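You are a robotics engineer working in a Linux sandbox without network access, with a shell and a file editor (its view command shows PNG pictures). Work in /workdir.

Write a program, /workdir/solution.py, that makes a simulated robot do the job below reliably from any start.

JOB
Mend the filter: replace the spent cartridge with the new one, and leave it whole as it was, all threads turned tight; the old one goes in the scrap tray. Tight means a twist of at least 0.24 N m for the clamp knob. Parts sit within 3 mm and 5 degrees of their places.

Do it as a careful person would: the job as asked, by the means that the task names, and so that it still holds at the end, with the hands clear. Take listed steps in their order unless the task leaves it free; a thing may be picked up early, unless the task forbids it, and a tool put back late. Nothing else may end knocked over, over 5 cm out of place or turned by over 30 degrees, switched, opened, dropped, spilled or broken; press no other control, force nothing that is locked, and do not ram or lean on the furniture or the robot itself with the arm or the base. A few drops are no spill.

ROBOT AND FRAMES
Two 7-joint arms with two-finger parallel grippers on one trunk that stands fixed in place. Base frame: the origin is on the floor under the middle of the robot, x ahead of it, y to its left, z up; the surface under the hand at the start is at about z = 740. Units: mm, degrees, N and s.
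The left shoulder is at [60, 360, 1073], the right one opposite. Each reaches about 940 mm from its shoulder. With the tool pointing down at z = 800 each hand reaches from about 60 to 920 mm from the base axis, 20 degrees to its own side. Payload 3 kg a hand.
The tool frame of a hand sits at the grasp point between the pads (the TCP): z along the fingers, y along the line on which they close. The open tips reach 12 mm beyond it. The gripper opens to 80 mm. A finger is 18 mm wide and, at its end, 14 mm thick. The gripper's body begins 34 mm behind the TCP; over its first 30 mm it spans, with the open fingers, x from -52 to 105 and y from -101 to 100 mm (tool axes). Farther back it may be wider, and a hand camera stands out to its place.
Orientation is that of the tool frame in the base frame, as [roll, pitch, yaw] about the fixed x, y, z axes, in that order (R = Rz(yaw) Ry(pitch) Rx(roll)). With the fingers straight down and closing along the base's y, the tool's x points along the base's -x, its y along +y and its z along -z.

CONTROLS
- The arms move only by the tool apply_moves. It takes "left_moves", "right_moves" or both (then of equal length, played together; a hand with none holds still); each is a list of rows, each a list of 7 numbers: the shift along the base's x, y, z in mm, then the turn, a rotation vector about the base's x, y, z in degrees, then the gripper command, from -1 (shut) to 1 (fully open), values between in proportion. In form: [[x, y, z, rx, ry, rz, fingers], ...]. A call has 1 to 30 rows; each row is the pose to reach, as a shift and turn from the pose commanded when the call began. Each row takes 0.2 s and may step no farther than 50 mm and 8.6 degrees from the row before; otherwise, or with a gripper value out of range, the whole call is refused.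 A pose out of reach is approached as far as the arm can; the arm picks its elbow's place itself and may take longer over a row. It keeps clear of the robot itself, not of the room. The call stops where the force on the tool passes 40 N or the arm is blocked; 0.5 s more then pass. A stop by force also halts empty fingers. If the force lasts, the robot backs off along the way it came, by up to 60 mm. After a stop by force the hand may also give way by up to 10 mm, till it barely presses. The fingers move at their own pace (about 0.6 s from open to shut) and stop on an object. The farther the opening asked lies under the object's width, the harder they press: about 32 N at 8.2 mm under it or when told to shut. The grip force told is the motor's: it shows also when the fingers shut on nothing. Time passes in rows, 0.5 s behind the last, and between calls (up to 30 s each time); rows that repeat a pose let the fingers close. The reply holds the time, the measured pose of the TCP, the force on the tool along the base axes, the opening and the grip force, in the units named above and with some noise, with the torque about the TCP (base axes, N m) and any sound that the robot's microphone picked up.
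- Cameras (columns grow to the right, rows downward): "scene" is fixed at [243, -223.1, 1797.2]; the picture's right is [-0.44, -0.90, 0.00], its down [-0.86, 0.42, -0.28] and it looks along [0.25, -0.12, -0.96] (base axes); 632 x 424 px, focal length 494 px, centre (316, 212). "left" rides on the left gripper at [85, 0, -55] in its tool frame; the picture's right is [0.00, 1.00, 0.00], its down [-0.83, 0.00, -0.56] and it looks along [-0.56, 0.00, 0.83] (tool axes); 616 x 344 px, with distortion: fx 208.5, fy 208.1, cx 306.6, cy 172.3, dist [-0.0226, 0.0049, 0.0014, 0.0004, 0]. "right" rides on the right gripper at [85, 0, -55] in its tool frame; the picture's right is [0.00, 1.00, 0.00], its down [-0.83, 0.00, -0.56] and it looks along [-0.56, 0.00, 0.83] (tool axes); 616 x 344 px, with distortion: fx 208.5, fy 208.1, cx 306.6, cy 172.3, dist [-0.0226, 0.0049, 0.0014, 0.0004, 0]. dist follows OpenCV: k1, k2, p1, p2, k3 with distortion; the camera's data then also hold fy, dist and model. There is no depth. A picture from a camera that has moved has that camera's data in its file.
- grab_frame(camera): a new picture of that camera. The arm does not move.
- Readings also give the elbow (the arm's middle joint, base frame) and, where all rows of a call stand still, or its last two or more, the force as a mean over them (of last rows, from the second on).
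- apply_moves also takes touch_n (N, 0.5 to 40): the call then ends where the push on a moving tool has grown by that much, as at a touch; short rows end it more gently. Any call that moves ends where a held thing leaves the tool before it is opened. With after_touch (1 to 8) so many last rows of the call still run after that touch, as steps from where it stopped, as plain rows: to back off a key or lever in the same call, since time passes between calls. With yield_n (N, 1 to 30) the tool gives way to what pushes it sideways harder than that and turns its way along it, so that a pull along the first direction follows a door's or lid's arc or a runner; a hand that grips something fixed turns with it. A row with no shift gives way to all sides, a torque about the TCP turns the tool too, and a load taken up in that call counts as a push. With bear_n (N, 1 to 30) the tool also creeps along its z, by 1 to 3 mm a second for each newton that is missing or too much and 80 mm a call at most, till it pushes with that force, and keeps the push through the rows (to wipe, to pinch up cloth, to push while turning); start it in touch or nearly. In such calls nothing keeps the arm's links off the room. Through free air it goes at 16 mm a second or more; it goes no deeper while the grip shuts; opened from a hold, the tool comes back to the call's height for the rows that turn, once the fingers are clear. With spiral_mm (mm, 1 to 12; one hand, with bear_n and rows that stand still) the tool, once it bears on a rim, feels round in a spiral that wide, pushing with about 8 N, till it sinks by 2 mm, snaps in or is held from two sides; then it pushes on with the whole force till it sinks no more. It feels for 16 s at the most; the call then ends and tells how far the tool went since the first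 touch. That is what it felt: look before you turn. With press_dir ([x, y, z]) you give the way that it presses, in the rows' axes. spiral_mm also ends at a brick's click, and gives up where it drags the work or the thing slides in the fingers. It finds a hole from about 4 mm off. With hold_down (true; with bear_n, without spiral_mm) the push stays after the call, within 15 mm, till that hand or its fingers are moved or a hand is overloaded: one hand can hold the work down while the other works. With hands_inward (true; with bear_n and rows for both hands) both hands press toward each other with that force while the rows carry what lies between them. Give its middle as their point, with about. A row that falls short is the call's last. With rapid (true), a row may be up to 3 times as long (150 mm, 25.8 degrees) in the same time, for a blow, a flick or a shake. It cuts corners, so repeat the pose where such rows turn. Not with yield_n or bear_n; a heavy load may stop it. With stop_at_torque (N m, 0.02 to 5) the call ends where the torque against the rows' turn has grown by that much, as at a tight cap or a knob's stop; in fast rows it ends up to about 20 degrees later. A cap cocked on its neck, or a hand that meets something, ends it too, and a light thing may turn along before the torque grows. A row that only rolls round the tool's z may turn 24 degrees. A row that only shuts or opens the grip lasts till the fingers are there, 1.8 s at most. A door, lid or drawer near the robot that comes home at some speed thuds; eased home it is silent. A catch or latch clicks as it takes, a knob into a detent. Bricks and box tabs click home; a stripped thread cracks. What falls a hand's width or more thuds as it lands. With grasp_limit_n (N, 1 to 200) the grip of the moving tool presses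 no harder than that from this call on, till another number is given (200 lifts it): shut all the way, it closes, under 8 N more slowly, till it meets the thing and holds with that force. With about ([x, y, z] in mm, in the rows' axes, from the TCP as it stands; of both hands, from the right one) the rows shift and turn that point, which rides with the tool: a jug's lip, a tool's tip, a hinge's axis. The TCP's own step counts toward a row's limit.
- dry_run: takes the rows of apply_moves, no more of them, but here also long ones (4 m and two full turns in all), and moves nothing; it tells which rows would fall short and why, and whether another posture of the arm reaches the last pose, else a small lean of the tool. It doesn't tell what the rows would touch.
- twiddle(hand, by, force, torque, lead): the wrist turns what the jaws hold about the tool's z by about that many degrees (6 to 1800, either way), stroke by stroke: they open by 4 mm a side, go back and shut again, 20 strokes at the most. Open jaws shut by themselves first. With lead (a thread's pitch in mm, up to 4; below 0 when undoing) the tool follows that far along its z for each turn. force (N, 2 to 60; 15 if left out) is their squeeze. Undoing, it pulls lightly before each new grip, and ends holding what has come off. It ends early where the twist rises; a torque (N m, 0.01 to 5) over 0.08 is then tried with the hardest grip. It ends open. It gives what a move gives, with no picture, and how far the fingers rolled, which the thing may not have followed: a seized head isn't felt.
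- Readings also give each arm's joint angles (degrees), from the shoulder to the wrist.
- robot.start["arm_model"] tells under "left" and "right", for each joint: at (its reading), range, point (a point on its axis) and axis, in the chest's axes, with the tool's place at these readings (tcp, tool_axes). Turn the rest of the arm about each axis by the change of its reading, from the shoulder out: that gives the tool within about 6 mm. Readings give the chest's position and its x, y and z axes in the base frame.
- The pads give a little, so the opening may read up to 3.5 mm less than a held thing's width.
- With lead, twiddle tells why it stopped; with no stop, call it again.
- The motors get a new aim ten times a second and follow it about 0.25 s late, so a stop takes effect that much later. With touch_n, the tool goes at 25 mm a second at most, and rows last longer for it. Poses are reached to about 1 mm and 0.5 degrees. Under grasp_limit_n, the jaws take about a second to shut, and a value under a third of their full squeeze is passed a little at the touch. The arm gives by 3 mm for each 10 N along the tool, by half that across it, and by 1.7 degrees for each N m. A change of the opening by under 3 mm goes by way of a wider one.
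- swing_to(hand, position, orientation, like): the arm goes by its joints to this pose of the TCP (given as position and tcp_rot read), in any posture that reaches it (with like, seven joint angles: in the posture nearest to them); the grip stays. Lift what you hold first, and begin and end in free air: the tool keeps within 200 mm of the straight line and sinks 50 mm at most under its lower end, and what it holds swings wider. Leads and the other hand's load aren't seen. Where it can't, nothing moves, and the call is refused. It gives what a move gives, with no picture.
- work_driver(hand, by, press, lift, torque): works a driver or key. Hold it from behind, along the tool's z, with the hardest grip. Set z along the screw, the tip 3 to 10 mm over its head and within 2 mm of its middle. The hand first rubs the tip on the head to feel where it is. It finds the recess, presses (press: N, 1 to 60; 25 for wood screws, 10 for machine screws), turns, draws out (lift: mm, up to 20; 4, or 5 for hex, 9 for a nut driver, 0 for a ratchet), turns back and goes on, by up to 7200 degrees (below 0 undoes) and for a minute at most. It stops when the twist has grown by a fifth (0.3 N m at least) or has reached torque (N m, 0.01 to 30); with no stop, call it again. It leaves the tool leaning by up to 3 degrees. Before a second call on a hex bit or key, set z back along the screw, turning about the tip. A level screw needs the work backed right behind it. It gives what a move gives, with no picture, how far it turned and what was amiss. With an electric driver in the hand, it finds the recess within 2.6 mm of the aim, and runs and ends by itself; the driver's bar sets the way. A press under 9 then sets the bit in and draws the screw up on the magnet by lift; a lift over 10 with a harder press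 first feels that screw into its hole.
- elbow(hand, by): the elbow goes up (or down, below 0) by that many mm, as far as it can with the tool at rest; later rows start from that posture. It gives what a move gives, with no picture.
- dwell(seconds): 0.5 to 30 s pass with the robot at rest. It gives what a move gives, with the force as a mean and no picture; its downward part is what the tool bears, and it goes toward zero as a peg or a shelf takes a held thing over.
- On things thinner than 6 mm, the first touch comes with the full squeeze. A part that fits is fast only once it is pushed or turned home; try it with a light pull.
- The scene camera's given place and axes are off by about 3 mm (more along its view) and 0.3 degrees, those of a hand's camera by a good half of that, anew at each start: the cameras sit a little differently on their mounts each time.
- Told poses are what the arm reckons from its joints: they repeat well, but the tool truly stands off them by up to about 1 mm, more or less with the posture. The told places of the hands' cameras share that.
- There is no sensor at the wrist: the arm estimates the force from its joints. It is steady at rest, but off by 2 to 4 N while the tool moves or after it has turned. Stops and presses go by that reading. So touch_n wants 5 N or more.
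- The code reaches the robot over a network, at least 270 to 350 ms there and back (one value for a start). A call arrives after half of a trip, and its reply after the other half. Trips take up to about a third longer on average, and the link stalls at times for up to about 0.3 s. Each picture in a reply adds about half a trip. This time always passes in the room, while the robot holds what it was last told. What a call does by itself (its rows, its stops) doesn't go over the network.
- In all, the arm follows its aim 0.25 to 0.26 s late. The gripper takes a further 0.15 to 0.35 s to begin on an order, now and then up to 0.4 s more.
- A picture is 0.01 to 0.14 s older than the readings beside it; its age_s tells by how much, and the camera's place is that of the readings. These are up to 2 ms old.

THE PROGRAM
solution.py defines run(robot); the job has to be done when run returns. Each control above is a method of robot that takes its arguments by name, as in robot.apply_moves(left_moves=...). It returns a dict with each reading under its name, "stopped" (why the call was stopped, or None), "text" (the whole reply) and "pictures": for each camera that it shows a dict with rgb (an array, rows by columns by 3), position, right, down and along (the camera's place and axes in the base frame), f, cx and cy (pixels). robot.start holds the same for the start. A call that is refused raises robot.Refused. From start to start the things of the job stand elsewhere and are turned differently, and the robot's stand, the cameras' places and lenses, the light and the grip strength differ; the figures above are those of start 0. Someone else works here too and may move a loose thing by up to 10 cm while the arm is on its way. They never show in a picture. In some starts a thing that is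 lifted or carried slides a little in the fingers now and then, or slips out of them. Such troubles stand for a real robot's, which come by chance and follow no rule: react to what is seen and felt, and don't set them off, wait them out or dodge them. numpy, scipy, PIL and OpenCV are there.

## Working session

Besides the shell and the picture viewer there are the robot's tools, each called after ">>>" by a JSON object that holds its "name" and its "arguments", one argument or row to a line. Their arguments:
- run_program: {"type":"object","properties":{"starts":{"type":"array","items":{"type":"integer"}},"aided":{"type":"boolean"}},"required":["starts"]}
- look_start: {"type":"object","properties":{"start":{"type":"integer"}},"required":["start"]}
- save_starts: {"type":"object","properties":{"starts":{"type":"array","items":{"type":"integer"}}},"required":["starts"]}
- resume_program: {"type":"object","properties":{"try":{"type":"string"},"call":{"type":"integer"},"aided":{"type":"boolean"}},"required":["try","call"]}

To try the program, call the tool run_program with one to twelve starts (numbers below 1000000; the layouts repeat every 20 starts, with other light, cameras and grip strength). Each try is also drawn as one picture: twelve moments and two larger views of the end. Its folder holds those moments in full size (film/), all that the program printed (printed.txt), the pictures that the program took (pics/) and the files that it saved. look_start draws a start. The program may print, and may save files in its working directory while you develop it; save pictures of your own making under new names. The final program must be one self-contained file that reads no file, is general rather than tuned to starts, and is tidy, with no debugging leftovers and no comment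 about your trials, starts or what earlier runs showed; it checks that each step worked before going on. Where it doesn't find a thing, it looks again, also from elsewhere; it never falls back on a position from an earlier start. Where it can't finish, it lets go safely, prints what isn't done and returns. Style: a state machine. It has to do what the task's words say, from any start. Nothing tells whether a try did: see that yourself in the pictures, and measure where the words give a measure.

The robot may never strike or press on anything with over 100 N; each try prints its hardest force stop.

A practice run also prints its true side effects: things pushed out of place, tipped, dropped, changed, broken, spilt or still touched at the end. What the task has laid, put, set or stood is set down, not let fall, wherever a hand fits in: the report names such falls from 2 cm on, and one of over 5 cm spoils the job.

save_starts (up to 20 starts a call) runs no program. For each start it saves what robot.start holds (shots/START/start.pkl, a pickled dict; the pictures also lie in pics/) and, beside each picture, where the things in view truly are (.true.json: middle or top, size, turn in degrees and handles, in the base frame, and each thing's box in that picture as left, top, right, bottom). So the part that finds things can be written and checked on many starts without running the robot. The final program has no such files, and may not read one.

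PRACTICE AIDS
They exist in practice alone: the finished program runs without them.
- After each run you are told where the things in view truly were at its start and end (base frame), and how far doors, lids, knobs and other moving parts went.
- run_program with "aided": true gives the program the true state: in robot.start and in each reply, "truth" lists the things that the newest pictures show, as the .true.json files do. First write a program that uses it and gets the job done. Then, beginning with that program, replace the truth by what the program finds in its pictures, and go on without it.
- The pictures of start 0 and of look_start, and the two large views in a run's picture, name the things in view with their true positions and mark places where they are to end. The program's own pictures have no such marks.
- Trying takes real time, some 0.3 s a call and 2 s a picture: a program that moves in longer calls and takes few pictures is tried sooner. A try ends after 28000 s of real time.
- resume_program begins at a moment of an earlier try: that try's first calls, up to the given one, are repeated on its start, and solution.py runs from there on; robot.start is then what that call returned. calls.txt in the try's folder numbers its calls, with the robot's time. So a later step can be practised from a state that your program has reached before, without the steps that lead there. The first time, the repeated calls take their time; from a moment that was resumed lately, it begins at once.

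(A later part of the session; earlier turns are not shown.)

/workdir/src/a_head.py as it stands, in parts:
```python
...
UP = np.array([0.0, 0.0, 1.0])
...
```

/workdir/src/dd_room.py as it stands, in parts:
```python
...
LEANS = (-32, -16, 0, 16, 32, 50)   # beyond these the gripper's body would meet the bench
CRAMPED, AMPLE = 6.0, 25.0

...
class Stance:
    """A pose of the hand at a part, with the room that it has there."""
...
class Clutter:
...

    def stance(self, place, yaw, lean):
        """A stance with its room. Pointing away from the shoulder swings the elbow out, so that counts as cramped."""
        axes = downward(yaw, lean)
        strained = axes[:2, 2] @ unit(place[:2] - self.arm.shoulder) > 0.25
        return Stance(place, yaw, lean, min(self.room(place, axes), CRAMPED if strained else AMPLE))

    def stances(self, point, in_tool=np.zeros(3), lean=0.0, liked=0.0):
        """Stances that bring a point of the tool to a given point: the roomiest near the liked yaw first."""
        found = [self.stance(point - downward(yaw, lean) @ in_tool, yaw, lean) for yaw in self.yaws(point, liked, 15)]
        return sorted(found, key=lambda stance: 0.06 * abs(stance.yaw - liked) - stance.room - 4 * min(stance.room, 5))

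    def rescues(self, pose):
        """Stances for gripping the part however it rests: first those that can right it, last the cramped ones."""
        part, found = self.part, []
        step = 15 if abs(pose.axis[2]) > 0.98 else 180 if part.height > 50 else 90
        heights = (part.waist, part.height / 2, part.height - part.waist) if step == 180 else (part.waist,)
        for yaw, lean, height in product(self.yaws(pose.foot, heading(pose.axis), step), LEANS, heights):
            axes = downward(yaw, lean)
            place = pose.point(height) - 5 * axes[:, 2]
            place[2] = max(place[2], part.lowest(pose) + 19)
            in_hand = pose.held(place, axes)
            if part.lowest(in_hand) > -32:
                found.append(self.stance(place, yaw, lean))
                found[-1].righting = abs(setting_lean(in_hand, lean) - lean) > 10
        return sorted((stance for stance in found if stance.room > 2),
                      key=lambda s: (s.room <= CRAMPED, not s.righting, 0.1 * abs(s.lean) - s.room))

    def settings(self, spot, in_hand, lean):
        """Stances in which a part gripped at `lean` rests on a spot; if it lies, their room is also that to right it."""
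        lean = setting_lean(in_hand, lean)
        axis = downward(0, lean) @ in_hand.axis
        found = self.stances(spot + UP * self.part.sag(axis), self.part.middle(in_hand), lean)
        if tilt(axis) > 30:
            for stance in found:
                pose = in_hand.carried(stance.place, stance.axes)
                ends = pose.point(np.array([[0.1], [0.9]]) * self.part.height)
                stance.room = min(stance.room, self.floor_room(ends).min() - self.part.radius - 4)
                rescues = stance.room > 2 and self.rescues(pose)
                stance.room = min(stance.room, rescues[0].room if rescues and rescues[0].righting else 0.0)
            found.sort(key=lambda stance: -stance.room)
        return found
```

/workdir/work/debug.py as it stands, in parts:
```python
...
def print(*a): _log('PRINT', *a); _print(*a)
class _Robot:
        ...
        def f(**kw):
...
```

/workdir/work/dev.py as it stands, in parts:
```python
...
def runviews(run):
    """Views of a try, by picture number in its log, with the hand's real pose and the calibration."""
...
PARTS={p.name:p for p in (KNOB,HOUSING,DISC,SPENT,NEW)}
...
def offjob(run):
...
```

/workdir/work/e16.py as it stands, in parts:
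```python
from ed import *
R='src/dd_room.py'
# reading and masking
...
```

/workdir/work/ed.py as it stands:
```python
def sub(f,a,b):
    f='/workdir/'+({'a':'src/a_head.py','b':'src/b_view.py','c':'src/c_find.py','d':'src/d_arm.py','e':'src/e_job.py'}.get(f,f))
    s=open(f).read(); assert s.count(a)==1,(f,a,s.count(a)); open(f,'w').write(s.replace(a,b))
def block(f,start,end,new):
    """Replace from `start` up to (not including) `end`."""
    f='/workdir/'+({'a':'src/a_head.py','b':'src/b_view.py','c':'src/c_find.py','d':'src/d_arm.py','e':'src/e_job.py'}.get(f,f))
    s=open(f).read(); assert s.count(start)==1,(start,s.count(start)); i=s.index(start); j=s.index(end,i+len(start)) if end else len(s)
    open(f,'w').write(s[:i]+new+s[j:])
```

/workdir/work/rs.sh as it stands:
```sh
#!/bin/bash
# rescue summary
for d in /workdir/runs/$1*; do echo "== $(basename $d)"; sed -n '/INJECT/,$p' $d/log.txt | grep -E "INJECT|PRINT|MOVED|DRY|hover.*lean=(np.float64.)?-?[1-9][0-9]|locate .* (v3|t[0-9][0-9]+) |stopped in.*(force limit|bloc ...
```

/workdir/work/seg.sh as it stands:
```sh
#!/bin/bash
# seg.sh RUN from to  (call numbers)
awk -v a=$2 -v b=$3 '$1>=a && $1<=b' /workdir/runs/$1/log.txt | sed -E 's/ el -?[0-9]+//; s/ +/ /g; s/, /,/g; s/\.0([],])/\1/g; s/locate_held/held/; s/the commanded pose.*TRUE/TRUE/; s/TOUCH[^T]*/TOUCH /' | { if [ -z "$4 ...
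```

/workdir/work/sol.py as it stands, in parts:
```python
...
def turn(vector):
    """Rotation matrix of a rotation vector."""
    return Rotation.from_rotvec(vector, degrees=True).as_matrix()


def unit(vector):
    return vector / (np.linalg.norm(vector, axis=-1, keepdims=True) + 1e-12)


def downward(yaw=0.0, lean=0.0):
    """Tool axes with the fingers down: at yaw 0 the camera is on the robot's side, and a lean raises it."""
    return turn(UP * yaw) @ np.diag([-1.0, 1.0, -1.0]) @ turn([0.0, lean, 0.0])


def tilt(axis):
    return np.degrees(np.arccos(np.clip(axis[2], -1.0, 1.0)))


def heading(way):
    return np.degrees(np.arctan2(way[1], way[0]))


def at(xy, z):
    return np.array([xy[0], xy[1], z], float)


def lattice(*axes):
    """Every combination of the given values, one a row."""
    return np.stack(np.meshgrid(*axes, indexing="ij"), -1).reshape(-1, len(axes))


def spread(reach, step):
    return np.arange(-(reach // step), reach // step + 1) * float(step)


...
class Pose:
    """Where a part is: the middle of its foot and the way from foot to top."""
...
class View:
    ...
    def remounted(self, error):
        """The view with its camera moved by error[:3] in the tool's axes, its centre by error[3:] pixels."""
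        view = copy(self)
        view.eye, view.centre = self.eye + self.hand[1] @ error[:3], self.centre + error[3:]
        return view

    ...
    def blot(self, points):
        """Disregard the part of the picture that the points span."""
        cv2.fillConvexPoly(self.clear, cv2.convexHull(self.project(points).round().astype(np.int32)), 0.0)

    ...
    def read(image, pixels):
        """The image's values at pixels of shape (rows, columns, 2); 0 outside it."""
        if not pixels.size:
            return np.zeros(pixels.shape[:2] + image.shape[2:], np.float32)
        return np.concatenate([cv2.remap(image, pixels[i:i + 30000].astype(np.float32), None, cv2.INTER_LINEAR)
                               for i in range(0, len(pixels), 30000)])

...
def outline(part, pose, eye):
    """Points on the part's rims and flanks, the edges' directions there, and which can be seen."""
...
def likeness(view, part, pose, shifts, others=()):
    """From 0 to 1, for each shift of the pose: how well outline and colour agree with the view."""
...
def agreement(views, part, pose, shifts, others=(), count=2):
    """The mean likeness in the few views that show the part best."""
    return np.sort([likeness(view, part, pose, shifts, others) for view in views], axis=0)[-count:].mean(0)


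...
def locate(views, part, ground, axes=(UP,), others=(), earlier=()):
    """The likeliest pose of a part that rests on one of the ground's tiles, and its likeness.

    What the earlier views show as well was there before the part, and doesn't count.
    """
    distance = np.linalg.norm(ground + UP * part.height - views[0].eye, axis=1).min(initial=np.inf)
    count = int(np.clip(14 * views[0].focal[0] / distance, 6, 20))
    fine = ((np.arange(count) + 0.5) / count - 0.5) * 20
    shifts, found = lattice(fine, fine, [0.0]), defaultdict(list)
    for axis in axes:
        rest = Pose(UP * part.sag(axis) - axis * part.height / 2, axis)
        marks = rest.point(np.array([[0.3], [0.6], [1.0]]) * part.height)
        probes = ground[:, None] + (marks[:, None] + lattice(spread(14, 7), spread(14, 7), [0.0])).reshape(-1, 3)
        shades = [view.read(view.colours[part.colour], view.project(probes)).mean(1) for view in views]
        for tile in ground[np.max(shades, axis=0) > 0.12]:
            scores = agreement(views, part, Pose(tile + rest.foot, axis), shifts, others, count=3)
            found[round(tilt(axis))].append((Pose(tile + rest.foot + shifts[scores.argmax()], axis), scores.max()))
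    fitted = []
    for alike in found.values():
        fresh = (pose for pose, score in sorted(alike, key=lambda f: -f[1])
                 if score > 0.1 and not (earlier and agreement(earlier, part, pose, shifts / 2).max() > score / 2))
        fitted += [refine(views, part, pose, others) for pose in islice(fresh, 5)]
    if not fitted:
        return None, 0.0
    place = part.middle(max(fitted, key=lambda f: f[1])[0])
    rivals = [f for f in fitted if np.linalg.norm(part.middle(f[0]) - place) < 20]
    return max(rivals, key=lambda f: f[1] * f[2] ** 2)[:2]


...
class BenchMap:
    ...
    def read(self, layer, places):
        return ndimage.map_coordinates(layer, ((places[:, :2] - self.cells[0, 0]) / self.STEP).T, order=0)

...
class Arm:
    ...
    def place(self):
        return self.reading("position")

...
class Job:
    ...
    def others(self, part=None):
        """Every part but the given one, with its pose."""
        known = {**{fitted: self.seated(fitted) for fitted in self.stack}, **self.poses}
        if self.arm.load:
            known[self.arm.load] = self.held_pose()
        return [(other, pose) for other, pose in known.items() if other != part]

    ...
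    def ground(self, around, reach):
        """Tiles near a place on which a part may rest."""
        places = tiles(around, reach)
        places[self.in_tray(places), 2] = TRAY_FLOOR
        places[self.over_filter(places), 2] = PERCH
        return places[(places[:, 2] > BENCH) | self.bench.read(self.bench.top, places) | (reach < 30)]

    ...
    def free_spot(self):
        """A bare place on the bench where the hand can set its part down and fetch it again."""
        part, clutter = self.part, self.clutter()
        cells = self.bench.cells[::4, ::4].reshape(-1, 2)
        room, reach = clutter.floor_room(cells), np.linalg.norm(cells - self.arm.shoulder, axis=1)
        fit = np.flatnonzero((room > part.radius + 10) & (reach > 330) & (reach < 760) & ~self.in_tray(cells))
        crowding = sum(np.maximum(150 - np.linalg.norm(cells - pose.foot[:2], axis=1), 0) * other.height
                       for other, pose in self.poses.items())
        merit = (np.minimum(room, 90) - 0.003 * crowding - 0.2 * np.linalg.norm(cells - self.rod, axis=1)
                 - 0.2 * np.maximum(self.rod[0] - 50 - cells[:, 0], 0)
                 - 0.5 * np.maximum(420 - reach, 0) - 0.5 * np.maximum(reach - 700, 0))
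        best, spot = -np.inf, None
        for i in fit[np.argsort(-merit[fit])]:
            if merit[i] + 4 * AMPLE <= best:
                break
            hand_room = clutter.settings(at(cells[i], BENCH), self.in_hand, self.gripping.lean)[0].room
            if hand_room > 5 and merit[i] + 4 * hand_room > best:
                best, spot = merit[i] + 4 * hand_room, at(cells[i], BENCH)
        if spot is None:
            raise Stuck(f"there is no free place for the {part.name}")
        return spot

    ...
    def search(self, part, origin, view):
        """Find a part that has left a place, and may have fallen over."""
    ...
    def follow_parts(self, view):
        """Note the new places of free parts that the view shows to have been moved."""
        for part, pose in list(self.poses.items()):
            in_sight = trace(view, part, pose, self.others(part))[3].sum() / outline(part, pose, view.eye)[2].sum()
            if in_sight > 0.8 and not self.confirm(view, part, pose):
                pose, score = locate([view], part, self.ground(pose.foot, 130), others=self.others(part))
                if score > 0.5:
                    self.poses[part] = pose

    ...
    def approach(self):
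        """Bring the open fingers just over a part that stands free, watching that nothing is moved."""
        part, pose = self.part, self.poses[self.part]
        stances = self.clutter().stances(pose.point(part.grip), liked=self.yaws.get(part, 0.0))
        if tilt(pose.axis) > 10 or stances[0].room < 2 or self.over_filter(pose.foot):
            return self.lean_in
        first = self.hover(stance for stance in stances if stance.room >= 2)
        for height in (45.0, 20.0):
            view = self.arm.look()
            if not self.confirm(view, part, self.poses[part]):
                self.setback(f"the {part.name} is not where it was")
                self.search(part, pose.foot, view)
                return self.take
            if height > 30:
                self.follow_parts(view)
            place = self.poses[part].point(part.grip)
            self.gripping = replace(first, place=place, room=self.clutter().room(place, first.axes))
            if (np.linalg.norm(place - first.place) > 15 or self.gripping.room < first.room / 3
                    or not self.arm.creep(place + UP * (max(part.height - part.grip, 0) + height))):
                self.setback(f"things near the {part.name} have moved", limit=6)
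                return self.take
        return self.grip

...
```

```bash
cd /workdir && grep -n INJECT runs/021_start37/log.txt; W=210 work/seg.sh 021_start37 222 250 q
```

```text
171:121 239.3 INJECT pressure disc 1 3
222 435.8 mv 5 r [500.3,33.5,957.1] [-179.9,-0.1,179.8] F [1.3,0.2,-0.5] gap 54.9 0.0 q [0,20,44,116,-18,50,54] hardest press of base,trunk or arm so far: 38 N | stops so far: 1 
223 435.8 pic #37 
224 437.4 mv 1 r [500.3,33.1,957.2] [180,0,179.8] F [1.6,1,-0.9] gap 54.9 0.0 q [0,20,44,116,-18,50,54] hardest press of base,trunk or arm so far: 38 N | stops so far: 1 
225 440.2 mv 10 r [499.6,-226.7,956.9] [179.8,0,-179.6] F [1.1,0.9,-0.3] gap 54.9 0.1 q [-18,-6,36,143,6,42,12] hardest press of base,trunk or arm so far: 38 N | stops so far: 1 
226 440.2 pic #38 
226 440.2 locate pressure disc v3 t9 -> [561.7 -96.4 746. ] tilt 0 hd 0 0.88 TRUE [562,-96,746] foot 740.0 tilt 0 cpu 2
226 440.2 examine True
226 440.2 locate clamp knob v1 t1 -> [512.5 0.71 751. ] tilt 0 hd 0 0.89 TRUE [512,1,751] foot 740.0 tilt 0 
226 440.2 locate housing v1 t1 -> [ 544.28 -271.45 807.5 ] tilt 0 hd 0 0.86 TRUE [544,-271,807] foot 740.0 tilt 0 
226 440.2 locate pressure disc v1 t1 -> [561.66 -96.3 746. ] tilt 0 hd 0 0.88 TRUE [562,-96,746] foot 740.0 tilt 0 
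226 440.2 STATE take ('pressure disc','rod')
226 440.2 STATE approach ('pressure disc','rod')
227 445.1 mv 6 r [500.1,-95.9,956.9] [-179.8,0.2,149.7] F [1.4,0.6,-1] gap 54.9 0.0 q [-12,4,43,133,-5,44,65] hardest press of base,trunk or arm so far: 38 N | stops so far: 1 
228 446.6 mv 3 r [562.2,-96.3,956.8] [-179.8,0.1,149.9] F [0.7,0.7,-1.1] gap 54.9 0.0 q [-14,16,44,121,-15,48,68] hardest press of base,trunk or arm so far: 38 N | stops so far: 1 
228 446.6 hover Stance(place=array([561.66,-96.3 ,753.5 ]),yaw=np.float64(-30.0),lean=0,room=np.float64(25.0),righting=False)
229 446.6 pic #39 
229 446.6 locate pressure disc v1 t1 -> [561.66 -95.9 746. ] tilt 0 hd 0 0.88 TRUE [562,-96,746] foot 740.0 tilt 0 
229 446.6 locate clamp knob v1 t1 -> [512.45 1.41 751. ] tilt 0 hd 0 0.83 TRUE [512,1,751] foot 740.0 tilt 0 
229 446.6 locate housing v1 t1 -> [ 543.64 -270.79 807.5 ] tilt 0 hd 0 0.83 TRUE [544,-271,807] foot 740.0 tilt 0 
229 446.6 locate pressure disc v1 t1 -> [561.7 -95.87 746. ] tilt 0 hd 0 0.88 TRUE [562,-96,746] foot 740.0 tilt 0 
230 454.2 mv 30 r [561.7,-96,808.3] [-179.8,0.2,149.9] F [0.8,1.3,0.4] gap 54.9 0.1 q [-4,33,30,122,-31,33,79] hardest press of base,trunk or arm so far: 38 N | stops so far: 1 
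231 455.4 mv 2 r [562.2,-96.2,798.6] [-179.9,0.2,149.8] F [0.6,1.2,0.4] gap 54.9 0.1 q [-3,34,29,121,-31,32,79] hardest press of base,trunk or arm so far: 38 N | stops so far: 1 
232 455.4 pic #40 
232 455.4 locate pressure disc v1 t1 -> [562.56 -96.33 746. ] tilt 0 hd 0 0.90 TRUE [562,-96,746] foot 740.0 tilt 0 
233 458.1 mv 6 r [562.3,-96.4,773.2] [-179.9,0.2,149.8] F [-1.6,0.3,-0.8] gap 54.9 0.0 q [-2,38,28,120,-35,30,82] hardest press of base,trunk or arm so far: 38 N | stops so far: 1 
233 458.1 STATE grip ('pressure disc','rod')
234 460.1 mv 5 r [565.5,-94.3,759] [179.6,0.7,149.8] F [-0.2,-1.1,-0.4] gap 54.9 0.0 q [0,40,26,119,-36,29,83] the right forearm leant on something,up to 44 N | hardest press of base,trunk or arm so far: 43 N |
234 460.1 STATE look_again ('pressure disc','rod')
234 460.1 PRINT the fingers did not get hold of the pressure disc
235 462.4 mv 7 r [564.8,-95.5,956.9] [179.7,0.6,149.8] F [0.8,-1,0.3] gap 54.9 0.1 q [-14,16,43,121,-15,47,68] the right forearm leant on something,up to 9 N | hardest press of base,trunk or arm so far: 43 N | 
236 463.9 mv 3 r [500.4,-95.6,956.8] [179.6,0.7,149.8] F [-0.1,-0.5,0.4] gap 54.9 0.0 q [-15,4,46,133,-5,43,65] hardest press of base,trunk or arm so far: 43 N | stops so far: 2 
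237 465.9 mv 6 r [500.5,-96,1039.8] [-179.9,-0.2,-179.9] F [0.5,0.5,0.6] gap 54.9 0.1 q [-15,-5,45,128,4,56,28] hardest press of base,trunk or arm so far: 43 N | stops so far: 2 
238 465.9 pic #41 
238 465.9 locate_tray (array([ 354.52,-329.04]),150) [([355,-325,744],62.0)] 
238 465.9 locate pressure disc v1 t886 -> [561.66 -96.34 746. ] tilt 0 hd 0 0.87 TRUE [562,-96,746] foot 740.0 tilt 0 
239 468.3 mv 1 r [500.5,-96,1039.9] [-179.9,-0.2,180] F [0.1,0.9,0.2] gap 54.9 0.2 q [-15,-5,45,128,4,56,28] hardest press of base,trunk or arm so far: 43 N | stops so far: 2 
240 469.8 mv 3 r [499.5,-95.7,956.3] [-179.8,-0.2,180] F [0.7,0.1,0.3] gap 54.9 0.1 q [-14,5,45,133,-5,44,34] hardest press of base,trunk or arm so far: 43 N | stops so far: 2 
241 469.8 pic #42 
242 472.2 mv 5 r [500.2,33.1,956.8] [-179.8,-0.2,180] F [-0.9,0.3,-0.3] gap 54.9 0.1 q [-1,21,46,116,-19,51,55] hardest press of base,trunk or arm so far: 43 N | stops so far: 2 
243 472.2 pic #43 
244 475.6 mv 10 r [499.7,-226,956.9] [-179.9,-0.1,180] F [2,0,0.7] gap 54.9 0.0 q [-21,-6,38,143,6,42,13] hardest press of base,trunk or arm so far: 43 N | stops so far: 2 
245 475.6 pic #44 
245 475.6 locate pressure disc v3 t9 -> [561.86 -96.58 746. ] tilt 0 hd 0 0.87 TRUE [562,-96,746] foot 740.0 tilt 0 cpu 2
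245 475.6 examine True
245 475.6 locate clamp knob v1 t1 -> [512.58 0.77 751. ] tilt 0 hd 0 0.89 TRUE [512,1,751] foot 740.0 tilt 0 
245 475.6 locate housing v1 t1 -> [ 544.11 -270.99 807.5 ] tilt 0 hd 0 0.86 TRUE [544,-271,807] foot 740.0 tilt 0 
245 475.6 locate pressure disc v1 t1 -> [561.66 -96.32 746. ] tilt 0 hd 0 0.87 TRUE [562,-96,746] foot 740.0 tilt 0 
245 475.6 STATE take ('pressure disc','rod')
245 475.6 STATE approach ('pressure disc','rod')
246 480.4 mv 6 r [500.7,-96.1,957.3] [-179.9,0.1,150.1] F [1.2,-0.7,-0.1] gap 54.9 0.0 q [-14,5,46,133,-5,44,64] hardest press of base,trunk or arm so far: 43 N | stops so far: 2 
247 481.9 mv 3 r [561.6,-96.7,957.1] [-179.9,-0.1,150.2] F [1.1,-0.6,1.4] gap 54.9 0.0 q [-16,16,46,122,-15,48,68] hardest press of base,trunk or arm so far: 43 N | stops so far: 2 
247 481.9 hover Stance(place=array([561.66,-96.32,753.5 ]),yaw=np.float64(-30.0),lean=0,room=np.float64(25.0),righting=False)
248 481.9 pic #45 
248 481.9 locate pressure disc v1 t1 -> [561.82 -95.96 746. ] tilt 0 hd 0 0.88 TRUE [562,-96,746] foot 740.0 tilt 0 
248 481.9 locate clamp knob v1 t1 -> [512.44 1.5 751. ] tilt 0 hd 0 0.84 TRUE [512,1,751] foot 740.0 tilt 0 
248 481.9 locate housing v1 t1 -> [ 543.64 -270.98 807.5 ] tilt 0 hd 0 0.82 TRUE [544,-271,807] foot 740.0 tilt 0 
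248 481.9 locate pressure disc v1 t1 -> [561.83 -95.97 746. ] tilt 0 hd 0 0.88 TRUE [562,-96,746] foot 740.0 tilt 0 
249 489.4 mv 30 r [562,-95.9,808.6] [-180,0,150.1] F [-0.1,-0.8,-0.1] gap 54.9 0.1 q [-6,34,32,121,-33,34,80] hardest press of base,trunk or arm so far: 43 N | stops so far: 2 
250 490.7 mv 2 r [562.4,-96,798.2] [-180,0,150.1] F [0.1,0.5,-0.8] gap 54.9 0.1 q [-5,35,31,121,-34,33,80] hardest press of base,trunk or arm so far: 43 N | stops so far: 2 
```

```bash
cd /workdir && grep -E "leant|swing_to" runs/021_start37/log.txt | sed -E 's/ +/ /g' | cut -c1-330 | head -12; grep -lE "leant" runs/*/log.txt; ls runs/021_start37/film | head -20
```

```text
 6 13.4 mv swing_to r [326.0, 22.6, 1129.9] [-180.0, 0.0, -179.9] F [2.1, 0.8, 0.5] gap 80.0 0.1 q [9, -22, 41, 127, 16, 71, 42] el -316 
102 204.8 mv swing_to r [440.6, -135.4, 1101.0] [179.9, 0.1, -179.9] F [0.6, 1.1, -1.3] gap 59.3 41.3 q [4, -22, 24, 135, 10, 65, 22] el -330 TRUE [441.0, -135.0, 1052.0] foot 985.0 tilt 0
147 287.4 mv 6 r [507.0, -92.9, 754.8] [180.0, 0.1, 30.0] F [0.2, -0.3, -0.6] gap 54.7 0.0 q [13, 33, 15, 130, -24, 20, -162] el -286 the right forearm leant on something, up to 13 N 
148 289.4 mv 1 r [507.2, -92.8, 755.3] [180.0, 0.0, 30.2] F [0.8, 1.0, 4.7] gap 38.8 41.7 q [13, 33, 15, 130, -24, 20, -162] el -286 the right forearm leant on something, up to 20 N 
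172 341.5 mv swing_to r [439.9, -134.8, 1091.2] [-179.9, 0.2, -180.0] F [0.2, -0.8, 0.3] gap 45.2 41.5 q [6, -21, 23, 136, 9, 64, 23] el -332 TRUE [440.0, -135.0, 1036.0] foot 985.0 tilt 0
213 421.1 mv 6 r [564.0, -94.6, 760.9] [179.6, 0.4, 150.2] F [1.0, -0.1, 0.8] gap 54.9 0.1 q [-7, 42, 32, 118, -43, 31, 86] el -348 the right forearm leant on something, up to 41 N | hardest press of base, trunk or arm so far: 38 N | stops so far: 1 | stopped in row 6 (right hand): the arm was blocked (forearm on something outsi
214 423.3 mv 7 r [563.9, -94.8, 955.9] [179.6, 0.3, 150.2] F [1.5, 0.7, -0.5] gap 54.9 0.0 q [-22, 18, 52, 121, -20, 48, 71] el -357 the right forearm leant on something, up to 13 N | hardest press of base, trunk or arm so far: 38 N | stops so far: 1 
221 434.0 mv swing_to r [499.8, -95.9, 997.2] [180.0, -0.1, 179.8] F [1.0, 2.0, -0.1] gap 54.9 0.1 q [-14, -1, 45, 131, 1, 50, 30] el -317 hardest press of base, trunk or arm so far: 38 N | stops so far: 1 
234 460.1 mv 5 r [565.5, -94.3, 759.0] [179.6, 0.7, 149.8] F [-0.2, -1.1, -0.4] gap 54.9 0.0 q [0, 40, 26, 119, -36, 29, 83] el -326 the right forearm leant on something, up to 44 N | hardest press of base, trunk or arm so far: 43 N | stops so far: 2 | stopped in row 5 (right hand): the arm was blocked (forearm on something outs
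235 462.4 mv 7 r [564.8, -95.5, 956.9] [179.7, 0.6, 149.8] F [0.8, -1.0, 0.3] gap 54.9 0.1 q [-14, 16, 43, 121, -15, 47, 68] el -339 the right forearm leant on something, up to 9 N | hardest press of base, trunk or arm so far: 43 N | stops so far: 2 
253 495.0 mv 5 r [562.7, -96.3, 758.2] [-180.0, 0.0, 150.1] F [0.4, -0.7, -0.4] gap 54.9 0.1 q [-2, 40, 27, 119, -37, 29, 82] el -331 the right forearm leant on something, up to 11 N | hardest press of base, trunk or arm so far: 43 N | stops so far: 3 | stopped in row 5 (right hand): the arm was blocked (forearm on something out
271 528.2 mv 6 r [563.0, -96.0, 758.6] [-179.8, 0.1, 149.9] F [0.7, -0.1, -2.0] gap 54.9 0.0 q [-3, 40, 28, 119, -38, 30, 84] el -334 the right forearm leant on something, up to 17 N | hardest press of base, trunk or arm so far: 43 N | stops so far: 4 | stopped in row 6 (right hand): the arm was blocked (forearm on something out
runs/012_start2/log.txt
runs/015_start17/log.txt
runs/015_start19/log.txt
runs/017_start28/log.txt
runs/017_start31/log.txt
runs/019_start37/log.txt
runs/021_start37/log.txt
00_0s.png
01_24s.png
02_48s.png
03_82s.png
04_107s.png
05_136s.png
06_178s.png
07_229s.png
08_283s.png
09_373s.png
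10_464s.png
11_570s.png
```

View /workdir/runs/021_start37/film.png

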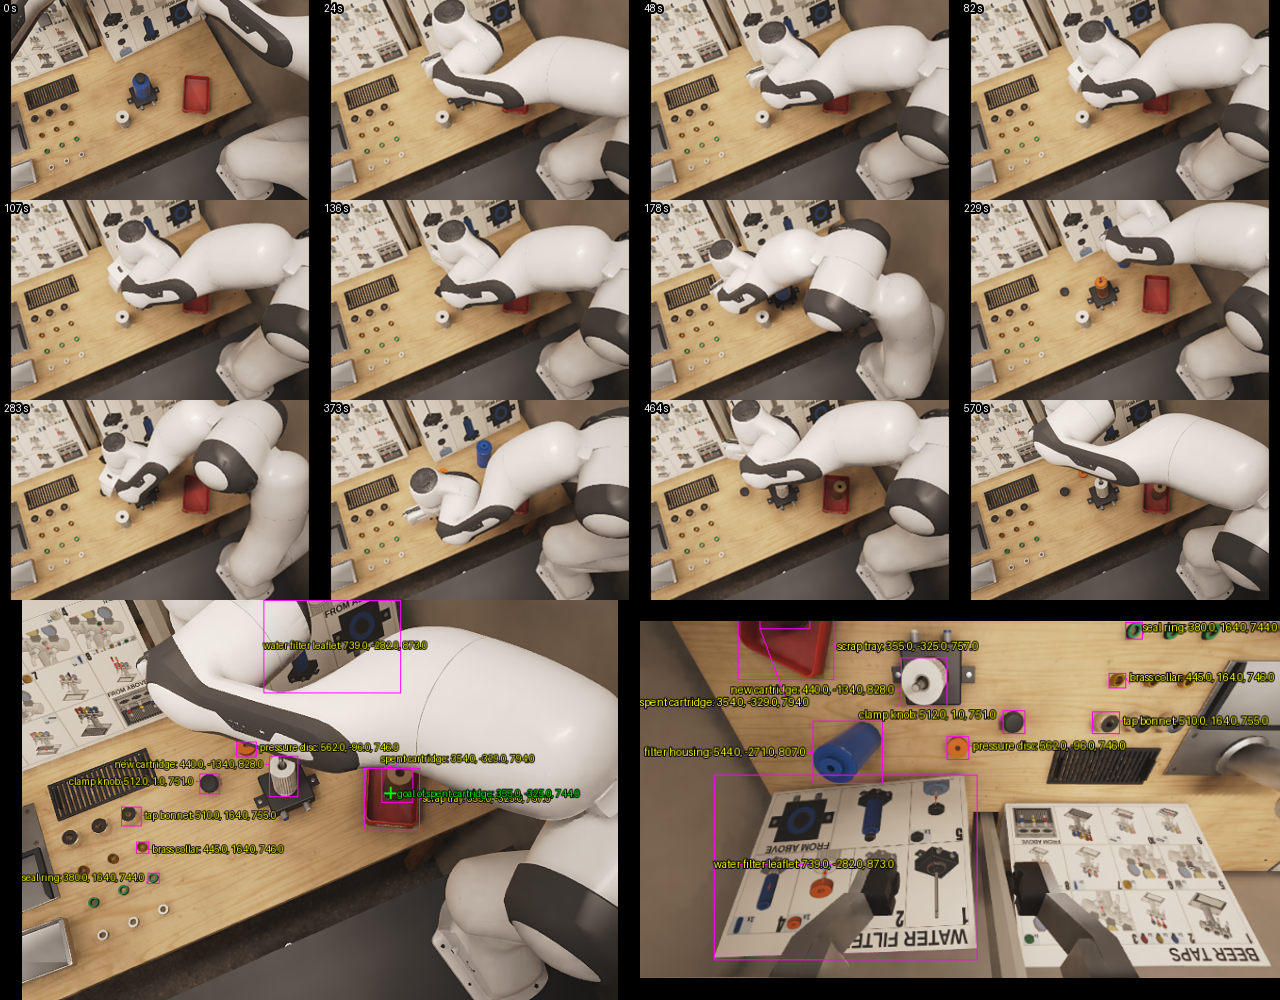

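```bash
cd /workdir && for r in 012_start2 015_start17 015_start19 017_start28 017_start31 019_start37; do echo == $r $(grep CAL runs/$r/log.txt | cut -c1-40); grep -E "leant" runs/$r/log.txt | sed -E 's/ +/ /g; s/F \[.*gap/gap/' | cut -c1-210 | head -3; done; python3 - <<'EOF'
import pickle
s=pickle.load(open('/workdir/shots/0/start.pkl','rb'))
import pprint; pprint.pprint(s['arm_model']['right'],width=160)
EOF
```

```text
== 012_start2
 59 111.4 mv 11 r [412.7, -295.0, 998.8] [179.4, -0.3, -179.6] gap 36.1 0.1 q [28, -29, -18, 158, -11, 51, 18] el -423 the right forearm leant on something, up to 17 N | stops so far: 1 | stopped in row 7 (righ
== 015_start17 18 33.5 CAL [ 440.01 -135.05] [-3.36
141 335.4 mv 12 r [539.5, -285.9, 848.6] [-179.8, 31.9, 163.0] gap 50.0 0.1 q [-46, 20, 51, 142, -109, 25, 118] el -432 the right forearm leant on something, up to 19 N | stops so far: 1 | stopped in row 2 (rig
142 337.4 mv 6 r [539.1, -286.1, 997.4] [-179.9, 31.9, 163.0] gap 50.0 0.1 q [-27, -15, 35, 154, -30, 10, 55] el -311 the right forearm leant on something, up to 16 N | stops so far: 1 
159 388.0 mv 30 r [539.4, -284.5, 862.0] [-179.7, 32.2, 163.9] gap 50.0 0.1 q [-51, 19, 55, 143, -107, 24, 116] el -433 the right forearm leant on something, up to 52 N | hardest press of base, trunk or arm so 
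== 015_start19 17 33.4 CAL [ 539.78 -335.99] [ 0.8
345 920.4 mv 12 r [724.0, -182.4, 934.3] [-178.8, -22.1, 179.9] gap 45.0 43.1 q [15, 49, -1, 61, 5, 91, 12] el -288 the right wrist leant on something, up to 50 N | stops so far: 1 | stopped in row 12 (right ha
== 017_start28 17 35.2 CAL [ 540.04 -135.1 ] [ 1.2
160 426.7 mv 23 r [414.0, -51.6, 1095.5] [-180.0, 0.0, -127.9] gap 59.0 42.5 q [110, -32, -60, 129, -30, 71, 12] el -463 the right forearm leant on something, up to 42 N | stops so far: 1 | stopped in row 14 (r
161 427.9 mv 1 r [414.9, -50.9, 1115.8] [179.9, 0.0, -127.8] gap 59.0 42.9 q [109, -33, -59, 127, -29, 74, 12] el -464 the right forearm leant on something, up to 20 N | stops so far: 1 TRUE [434.0, -25.0, 1090
162 430.1 mv 11 r [412.9, -53.0, 1112.9] [-179.7, -0.4, -125.4] gap 59.0 42.8 q [105, -29, -56, 128, -26, 72, 7] el -453 the right forearm leant on something, up to 51 N | hardest press of base, trunk or arm so
== 017_start31 17 35.0 CAL [ 640.23 -234. ] [-0.82
203 557.4 mv 6 r [701.2, -478.7, 957.6] [179.9, -0.1, -179.6] gap 74.2 0.0 q [120, -42, -120, 100, -40, 63, 13] el -534 the right forearm leant on something, up to 33 N | hardest press of base, trunk or arm so 
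205 559.3 mv 1 r [701.0, -478.5, 957.3] [-180.0, -0.1, -179.6] gap 74.2 0.2 q [120, -42, -120, 100, -40, 63, 13] el -534 the right forearm leant on something, up to 35 N | hardest press of base, trunk or arm so
206 560.5 mv 21 r [700.4, -477.3, 959.0] [-180.0, -0.1, -179.6] gap 74.2 0.0 q [120, -42, -119, 100, -40, 63, 13] el -534 the right forearm leant on something, up to 40 N | hardest press of base, trunk or arm s
== 019_start37 18 34.6 CAL [ 440.07 -135.04] [ 0.61
157 315.8 mv 8 r [383.8, -261.8, 1049.4] [179.9, -0.2, -180.0] gap 45.0 42.3 q [29, -38, -11, 156, -8, 61, 23] el -436 the right forearm leant on something, up to 43 N | stops so far: 1 | stopped in row 7 (righ
158 317.0 mv 1 r [383.5, -260.7, 1061.0] [-179.9, -0.2, 180.0] gap 45.0 42.0 q [29, -38, -11, 155, -8, 63, 23] el -437 the right forearm leant on something, up to 37 N | hardest press of base, trunk or arm so f
159 318.2 mv 3 r [382.3, -262.4, 1059.8] [-179.6, -0.4, -179.9] gap 45.0 41.9 q [28, -38, -11, 155, -8, 63, 23] el -437 the right forearm leant on something, up to 40 N | hardest press of base, trunk or arm so 
{'at': [-5.93, -55.86, -3.74, 153.89, -3.17, 81.93, -7.66],
 'axis': [[0.0, 0.0, 1.0],
          [0.1032, 0.9947, 0.0],
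          [-0.8232, 0.0854, 0.5612],
          [0.1394, 0.9888, 0.054],
          [0.9814, -0.1307, -0.1406],
          [0.1319, 0.9913, -0.0008],
          [-0.0003, -0.0008, -1.0]],
 'point': [[60.0, -360.0, 0.0],
           [60.0, -360.0, 0.0],
           [-200.1, -333.0, 177.4],
           [-154.7, -343.1, 245.5],
           [233.0, -399.3, 273.1],
           [233.0, -399.3, 273.1],
           [320.2, -411.0, 166.0]],
 'range': [[-164.0, 164.0], [-99.0, 99.0], [-164.0, 164.0], [6.0, 174.0], [-164.0, 164.0], [-33.0, 179.0], [-209.0, 119.0]],
 'slides': [False, False, False, False, False, False, False],
 'tcp': [320.2, -411.1, 66.0],
 'tool_axes': [[-1.0, -0.0013, 0.0003], [-0.0013, 1.0, -0.0008], [-0.0003, -0.0008, -1.0]]}
```

```bash
cd /workdir/work && cat > fk.py <<'EOF'
from dev import *
M=pickle.load(open('/workdir/shots/0/start.pkl','rb'))['arm_model']['right']
def fk(q):
    P=np.array(M['point']+[M['tcp']],float); A=np.array(M['axis'],float)
    for i in range(7):
        R=turn(A[i]*(q[i]-M['at'][i])); P[i+1:]=P[i]+(P[i+1:]-P[i])@R.T; A[i+1:]=A[i+1:]@R.T
    return P+[0,0,1073],A
def moves(pre):
    for d in sorted(glob.glob(f'/workdir/runs/{pre}*/log.txt')):
        L=open(d).read(); m=re.search(r'CAL \[(.*?)\]',L)
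        if not m: continue
        rod=np.array(m[1].split(),float)
        for l in L.split('\n'):
            m=re.search(r'^ *(\d+).* mv \S+ r (\[.*?\]) (\[.*?\]) .* q (\[.*?\])',l)
            if m: yield d.split('/')[-2],int(m[1]),rod,np.array(ast.literal_eval(m[2])),ast.literal_eval(m[4]),l
if __name__=='__main__':
    rows=[]
    for run,n,rod,p,q,l in moves('0[12]'):
        if p[2]>880: continue
        P,A=fk(q); W=P[5]; u=unit(W-P[6]+107*A[6]); 
        d=at(rod,917)-W
        rel=(heading(u)-heading(np.array([60,-360])-p[:2])+180)%360-180
        lean=tilt(-A[6])
        rows.append((rel,lean,p[2]))
        if np.linalg.norm(d)<105 or 'leant' in l: print(run,n,p.round(),'lean %.0f rel %.0f'%(lean,rel),'rod from wrist: u %.0f a6 %.0f z %.0f'%(d@u,d@A[5],d@A[6]),'LEANT' if 'leant' in l else '')
    r=np.array(rows)
    print(np.percentile(r[(r[:,1]<5)&(r[:,2]<765),0],[0,2,10,50,90,98,100]))
    print(np.percentile(r[(r[:,1]>5)&(r[:,2]<800),0],[0,2,10,50,90,98,100]))
EOF
python3 fk.py | awk '{k=$1 $3 $4; if(k!=last || /LEANT/) print; last=k}' | tail -60
```

```text
010_start3 196 [442.  26. 756.] lean 0 rel 12 rod from wrist: u 46 a6 -83 z 45 
015_start1 133 [569.  66. 762.] lean 32 rel -16 rod from wrist: u 53 a6 -88 z 11 
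015_start1 175 [597.  17. 756.] lean 1 rel 10 rod from wrist: u 56 a6 -61 z 44 
015_start1 176 [596.  17. 756.] lean 1 rel 10 rod from wrist: u 56 a6 -61 z 44 
015_start17 141 [ 540. -286.  849.] lean 33 rel 90 rod from wrist: u -224 a6 19 z 78 LEANT
015_start17 159 [ 539. -284.  862.] lean 32 rel 87 rod from wrist: u -231 a6 28 z 88 LEANT
015_start17 177 [ 541. -286.  866.] lean 32 rel 88 rod from wrist: u -231 a6 30 z 92 LEANT
015_start17 196 [ 539. -284.  850.] lean 33 rel 90 rod from wrist: u -230 a6 18 z 79 LEANT
015_start17 214 [ 539. -286.  862.] lean 32 rel 89 rod from wrist: u -229 a6 23 z 90 LEANT
015_start19 100 [ 698. -260.  793.] lean 16 rel 22 rod from wrist: u 70 a6 -20 z 65 
015_start19 101 [ 699. -260.  762.] lean 16 rel 24 rod from wrist: u 72 a6 -25 z 37 
015_start19 327 [ 660. -296.  798.] lean 1 rel -3 rod from wrist: u 31 a6 -31 z 86 
015_start19 484 [ 659. -297.  808.] lean 1 rel 13 rod from wrist: u 32 a6 8 z 93 
015_start19 487 [ 660. -296.  773.] lean 0 rel 14 rod from wrist: u 38 a6 9 z 64 
015_start19 488 [ 659. -296.  753.] lean 0 rel 15 rod from wrist: u 38 a6 8 z 40 
015_start19 515 [ 551. -218.  753.] lean 1 rel 23 rod from wrist: u -4 a6 -87 z 44 
016_start23 86 [512.   1. 769.] lean 0 rel 6 rod from wrist: u 60 a6 -47 z 60 
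016_start23 213 [513.   0. 782.] lean 0 rel 10 rod from wrist: u 65 a6 -38 z 72 
016_start23 214 [512.   0. 756.] lean 1 rel 10 rod from wrist: u 63 a6 -31 z 50 
019_start32 110 [602.   9. 756.] lean 1 rel 5 rod from wrist: u 50 a6 -68 z 47 
019_start37 87 [544. -15. 766.] lean 0 rel -2 rod from wrist: u 62 a6 -46 z 54 
019_start37 88 [545. -15. 757.] lean 0 rel -2 rod from wrist: u 66 a6 -46 z 50 
019_start37 136 [453. -14. 774.] lean 1 rel 1 rod from wrist: u 1 a6 -79 z 60 
019_start37 137 [454. -14. 753.] lean 0 rel 1 rod from wrist: u 3 a6 -79 z 41 
019_start39 94 [ 682. -247.  762.] lean 0 rel 2 rod from wrist: u 68 a6 -62 z 49 
021_start32 95 [601.   7. 756.] lean 0 rel 6 rod from wrist: u 53 a6 -75 z 47 
021_start37 88 [512.   1. 766.] lean 0 rel -2 rod from wrist: u 51 a6 -68 z 58 
021_start37 89 [512.   2. 757.] lean 1 rel -2 rod from wrist: u 47 a6 -67 z 42 
021_start37 143 [507. -92. 808.] lean 1 rel 13 rod from wrist: u -11 a6 14 z 96 
021_start37 144 [506. -93. 798.] lean 1 rel 13 rod from wrist: u -14 a6 21 z 88 
021_start37 147 [507. -93. 755.] lean 1 rel 18 rod from wrist: u -14 a6 18 z 41 LEANT
021_start37 148 [507. -93. 755.] lean 1 rel 18 rod from wrist: u -14 a6 18 z 41 LEANT
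021_start37 157 [561. -95. 800.] lean 0 rel 8 rod from wrist: u 31 a6 39 z 89 
021_start37 159 [560. -95. 755.] lean 0 rel 10 rod from wrist: u 32 a6 39 z 46 
021_start37 212 [562. -95. 774.] lean 0 rel 28 rod from wrist: u 15 a6 77 z 66 
021_start37 213 [564. -95. 761.] lean 1 rel 28 rod from wrist: u 13 a6 83 z 49 LEANT
021_start37 233 [562. -96. 773.] lean 0 rel 24 rod from wrist: u 19 a6 67 z 62 
021_start37 234 [566. -94. 759.] lean 0 rel 25 rod from wrist: u 20 a6 67 z 46 LEANT
021_start37 252 [562. -96. 773.] lean 0 rel 25 rod from wrist: u 18 a6 69 z 64 
021_start37 253 [563. -96. 758.] lean 0 rel 25 rod from wrist: u 16 a6 75 z 48 LEANT
021_start37 270 [562. -97. 774.] lean 0 rel 26 rod from wrist: u 18 a6 70 z 66 
021_start37 271 [563. -96. 759.] lean 0 rel 26 rod from wrist: u 15 a6 77 z 50 LEANT
021_start37 289 [565. -95. 760.] lean 1 rel 27 rod from wrist: u 18 a6 82 z 51 LEANT
021_start37 290 [565. -95. 760.] lean 1 rel 27 rod from wrist: u 18 a6 82 z 51 LEANT
[-44.72 -41.94  -5.6   11.15  26.25  37.25  45.77]
[-131.12 -103.25  -56.19   14.24   45.37   64.73  127.35]
```

```bash
cd /workdir && W=200 work/rs.sh 021_start39 30; W=200 work/rs.sh 021_start32 30 | tail -9
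```

```text
== 021_start39
 75 155.1 INJECT clamp knob 0 5
 79 163.3 PRINT the clamp knob slipped out of the fingers
 84 173.8 locate clamp knob v1 t844 -> [609.9 -32.8 751. ] tilt 0 hd 0 0.6 TRUE [714.0, 5.0, 763.0] foot 741.0 tilt 90 cpu 23
 91 204.9 locate clamp knob v3 t9 -> [610.7 -37.4 754.2] tilt 44 hd -44 0.6 TRUE [714.0, 5.0, 763.0] foot 741.0 tilt 90 cpu 4
 91 204.9 PRINT the clamp knob cannot be taken from above
 91 204.9 PRINT the new cartridge is in the way
 93 211.1 locate clamp knob v1 t135 -> [613.8 26.1 751. ] tilt 0 hd 0 0.4 TRUE [714.0, 5.0, 763.0] foot 741.0 tilt 90 
102 227.4 locate clamp knob v1 t135 -> [610.3 26.2 751. ] tilt 0 hd 0 0.6 TRUE [714.0, 5.0, 763.0] foot 741.0 tilt 90 
111 246.5 PRINT the clamp knob cannot be taken from above
115 252.4 DRY every row is in reach
117 256.5 hover (place=([607.7, 26.2, 759. ]), yaw=(0.0), lean=-32, room=6.0, righting=np.False_)
120 268.4 PRINT the fingers did not get hold of the clamp knob
127 279.2 locate clamp knob v1 t587 -> [610.0 80.6 754.2] tilt 44 hd -15 0.7 TRUE [714.0, 5.0, 763.0] foot 741.0 tilt 90 cpu 14
133 299.7 locate clamp knob v3 t9 -> [611.0 81.3 754.2] tilt 44 hd -27 0.5 TRUE [714.0, 5.0, 763.0] foot 741.0 tilt 90 cpu 4
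133 299.7 PRINT the clamp knob cannot be taken from above
133 299.7 PRINT cannot go on: the hand has no room to take the clamp knob
133 299.7 PRINT not done: clamp knob to the bench; housing to the bench; pressure disc to the bench; spent cartridge to the tray; new cartridge to the rod; pressure disc to the rod; housing to the rod
 82 172.2 locate clamp knob v1 t791 -> [602.2 5.7 751. ] tilt 180 hd 0 0.8 TRUE [601.0, 6.0, 751.0] foot 740.0 tilt 0 cpu 22
 88 202.7 locate clamp knob v3 t9 -> [600.6 5.7 751. ] tilt 0 hd 0 0.9 TRUE [601.0, 6.0, 751.0] foot 740.0 tilt 0 cpu 7
117 272.0 INJECT housing 0 5
121 278.7 PRINT the housing slipped out of the fingers
125 283.1 locate housing v1 t734 -> [ 668.3 -410.8 769.8 ] tilt 90 hd -88 0.8 TRUE [668.0, -410.0, 769.0] foot 740.0 tilt 90 cpu 19
132 310.6 locate housing v3 t9 -> [ 669.6 -410.4 769.8 ] tilt 90 hd -89 0.7 TRUE [668.0, -410.0, 769.0] foot 740.0 tilt 90 cpu 9
132 310.6 PRINT the housing cannot be taken from above
132 310.6 PRINT cannot go on: the hand has no room to take the housing
132 310.6 PRINT not done: housing to the bench; pressure disc to the bench; spent cartridge to the tray; new cartridge to the rod; pressure disc to the rod; housing to the rod; clamp knob to the rod
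```

```bash
cd /workdir/work && cat > p2.py <<'EOF'
from dev import *
from multiprocessing import Pool
def one(d):
    run=d.split('/')[-1]; L=open(d+'/log.txt').read(); out=[]
    ms=re.findall(r'locate (.*?) v(\d) t(\d+) -> \[(.*?)\] tilt (\d+) hd (-?\d+) ([\d.]+) TRUE \[(.*?)\]',L[L.index('CAL'):])
    ms=[m for m in ms if int(m[2])>1]
    if not ms: return out
    j=offjob(run+'/'); V=runviews(run+'/')
    S=[v.remounted(V[max(V)][2]) for v in j.vs]
    for view,(part,pose) in product(S,j.others()): view.blot(outline(part,pose,view.eye)[0])
    seen=set()
    for name,nv,nt,mid,ti,hd,sc,tr in ms:
        part=PARTS[name]; mid=np.array(mid.split(),float); tr=np.array(tr.split(','),float)
        key=(name,*(mid/10).round())
        if key in seen or float(sc)<0.35: continue
        seen.add(key)
        axis=turn(UP*float(hd))@turn([0,float(ti),0])@UP
        pose=Pose(mid-axis*part.height/2,axis); sh=lattice(spread(5,1.25),spread(5,1.25),[0.])
        ls=np.array([likeness(v,part,pose,sh) for v in S])
        out.append((run,name[:5],int(nv),np.linalg.norm(mid-tr)<25,float(sc),np.sort(ls,0)[-2:].mean(0).max(),ls.max(),mid))
    return out
R=[r for o in Pool(2).map(one,sorted(glob.glob('/workdir/runs/01[5679]*')+glob.glob('/workdir/runs/021*'))) for r in o]
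pickle.dump(R,open('p2.pkl','wb'))
for ok in (True,False):
    print('TRUE' if ok else 'FALSE',sum(r[3]==ok for r in R))
    for r in R:
        if r[3]==ok and (r[6]>0.2 if ok else r[4]>0.5): print('  ',r[0],r[1],r[2],'%.2f two %.2f one %.2f'%r[4:7],r[7].round())
EOF
timeout 550 python3 p2.py | head -70
```

```text
TRUE 101
   016_start20 new c 1 0.79 two 0.12 one 0.25 [ 441. -265.  790.]
FALSE 48
   015_start0 new c 1 0.71 two 0.55 one 0.63 [ 808. -139.  763.]
   015_start0 new c 3 0.65 two 0.59 one 0.77 [ 825. -140.  763.]
   015_start17 clamp 1 0.73 two 0.46 one 0.49 [468. 343. 754.]
   015_start18 clamp 1 0.64 two 0.28 one 0.44 [681.  22. 754.]
   015_start18 clamp 3 0.62 two 0.41 one 0.69 [663.  17. 751.]
   015_start18 clamp 1 0.80 two 0.41 one 0.67 [662.  15. 751.]
   015_start18 clamp 1 0.73 two 0.34 one 0.62 [669.  13. 754.]
   015_start19 clamp 1 0.72 two 0.52 one 0.58 [539. 137. 754.]
   015_start19 clamp 1 0.73 two 0.51 one 0.56 [547. 137. 754.]
   015_start19 clamp 1 0.65 two 0.00 one 0.00 [794. -67. 754.]
   015_start19 clamp 1 0.66 two 0.00 one 0.00 [797. -67. 754.]
   015_start4 new c 1 0.66 two 0.59 one 0.66 [757.  10. 763.]
   015_start4 new c 3 0.66 two 0.62 one 0.77 [773.   9. 763.]
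   017_start31 clamp 1 0.65 two 0.28 one 0.35 [ 675. -201.  758.]
   019_start32 housi 1 0.65 two 0.00 one 0.00 [ 596. -171.  808.]
   019_start32 housi 1 0.62 two 0.00 one 0.00 [ 596. -115.  808.]
   019_start32 housi 1 0.67 two 0.00 one 0.00 [ 589. -200.  808.]
   019_start35 clamp 1 0.65 two 0.16 one 0.32 [ 724. -361.  754.]
   019_start38 housi 1 0.63 two 0.00 one 0.00 [ 669. -329.  770.]
   019_start38 housi 1 0.67 two 0.00 one 0.00 [ 659. -233.  770.]
   019_start38 housi 1 0.57 two 0.14 one 0.21 [ 685. -301.  770.]
   019_start38 housi 1 0.67 two 0.00 one 0.00 [ 659. -396.  770.]
   021_start36 spent 1 0.53 two 0.00 one 0.00 [570. -38. 763.]
   021_start38 spent 1 0.74 two 0.19 one 0.21 [ 407. -456.  763.]
   021_start38 spent 1 0.65 two 0.13 one 0.24 [ 441. -306.  763.]
   021_start38 spent 1 0.60 two 0.02 one 0.04 [ 492. -296.  763.]
   021_start39 clamp 1 0.64 two 0.29 one 0.58 [610. -33. 751.]
   021_start39 clamp 3 0.62 two 0.22 one 0.43 [611. -37. 754.]
   021_start39 clamp 1 0.70 two 0.23 one 0.39 [610.  81. 754.]
```

```bash
cd /workdir/work && cat > e51.py <<'EOF'
from ed import *
sub('c','''        fresh = (pose for pose, score in sorted(alike, key=lambda f: -f[1])
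                 if score > 0.1 and not (earlier and agreement(earlier, part, pose, shifts / 2).max() > score / 2))
''','''        fresh = (pose for pose, score in sorted(alike, key=lambda f: -f[1])
                 if score > 0.1 and all(likeness(view, part, pose, shifts / 2).max() < score / 2 for view in earlier))
''')
sub('e','''                pose, score = locate([view], part, self.ground(pose.foot, 130), others=self.others(part))
''','''                pose, score = locate([view], part, self.ground(pose.foot, 130), [UP], self.others(part), self.surveys)
''')
R='src/dd_room.py'
sub(R,'CRAMPED, AMPLE = 6.0, 25.0','SCANT, CRAMPED, AMPLE = 2.0, 6.0, 25.0')
block(R,'    def stance(self, place, yaw, lean):','    def stances(','''    def stance(self, place, yaw, lean):
        """A stance with its room: cramped if the elbow swings out, scant if the forearm comes down on something."""
        axes = downward(yaw, lean)
        outward, along = at(unit(place[:2] - self.arm.shoulder), 0.0), axes[:, 2]
        room = min(self.room(place, axes), CRAMPED if along @ outward > 0.25 else AMPLE)
        from_wrist = self.known_posts - (place - 207 * along - 88 * unit(outward - along * (along @ outward)))
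        if np.any((np.linalg.norm(from_wrist[:, :2], axis=1) < 120) & (from_wrist[:, 2] > -56)):
            room = min(room, SCANT)
        return Stance(place, yaw, lean, room)

''')
sub(R,'for stance in found if stance.room > 2)','for stance in found if stance.room >= SCANT)')
sub(R,'rescues = stance.room > 2 and','rescues = stance.room > SCANT and')
sub('e','stances[0].room < 2 or','stances[0].room <= SCANT or')
sub('e','if stance.room >= 2)','if stance.room > SCANT)')
sub('e','if hand_room > 5 and','if hand_room >= CRAMPED and')
EOF
python3 e51.py; cat k8.py
```

```text
from dev import *
for r in sys.argv[1:]:
    try: j=offjob(r)
    except Exception as e: print(r,'skip',repr(e)[:40]); continue
    t=starttruth(int(r.split('start')[1])%20)['new cartridge']['centre']
    g=tiles(j.rod,400); g=g[np.linalg.norm(g[:,:2]-t[:2],axis=1)>40]
    err=(j.poses[NEW].foot[:2]-t[:2]).round()
    p,s=locate(j.vs[:-4],NEW,g,others=j.others(NEW))
    j.gripping=Stance(np.zeros(3),0,0,25); out=[]
    for part in (KNOB,HOUSING,DISC):
        j.stack.remove(part); j.arm.load=part; j.arm.place=at(j.rod,1060); j.arm.axes=downward(); j.in_hand=Pose(np.array([0,0,part.grip]),-UP)
        j.spot=j.free_spot(); st=j.settings()[0]
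        out.append('%s y%d r%d'%((j.spot[:2]-j.rod).round().astype(int),st.yaw,st.room)); j.poses[part]=Pose(j.spot,UP); j.plan.pop(0); j.arm.load=None
    print(r,err,'%.2f false %.2f'%(j.score,s),*out,flush=True)
```

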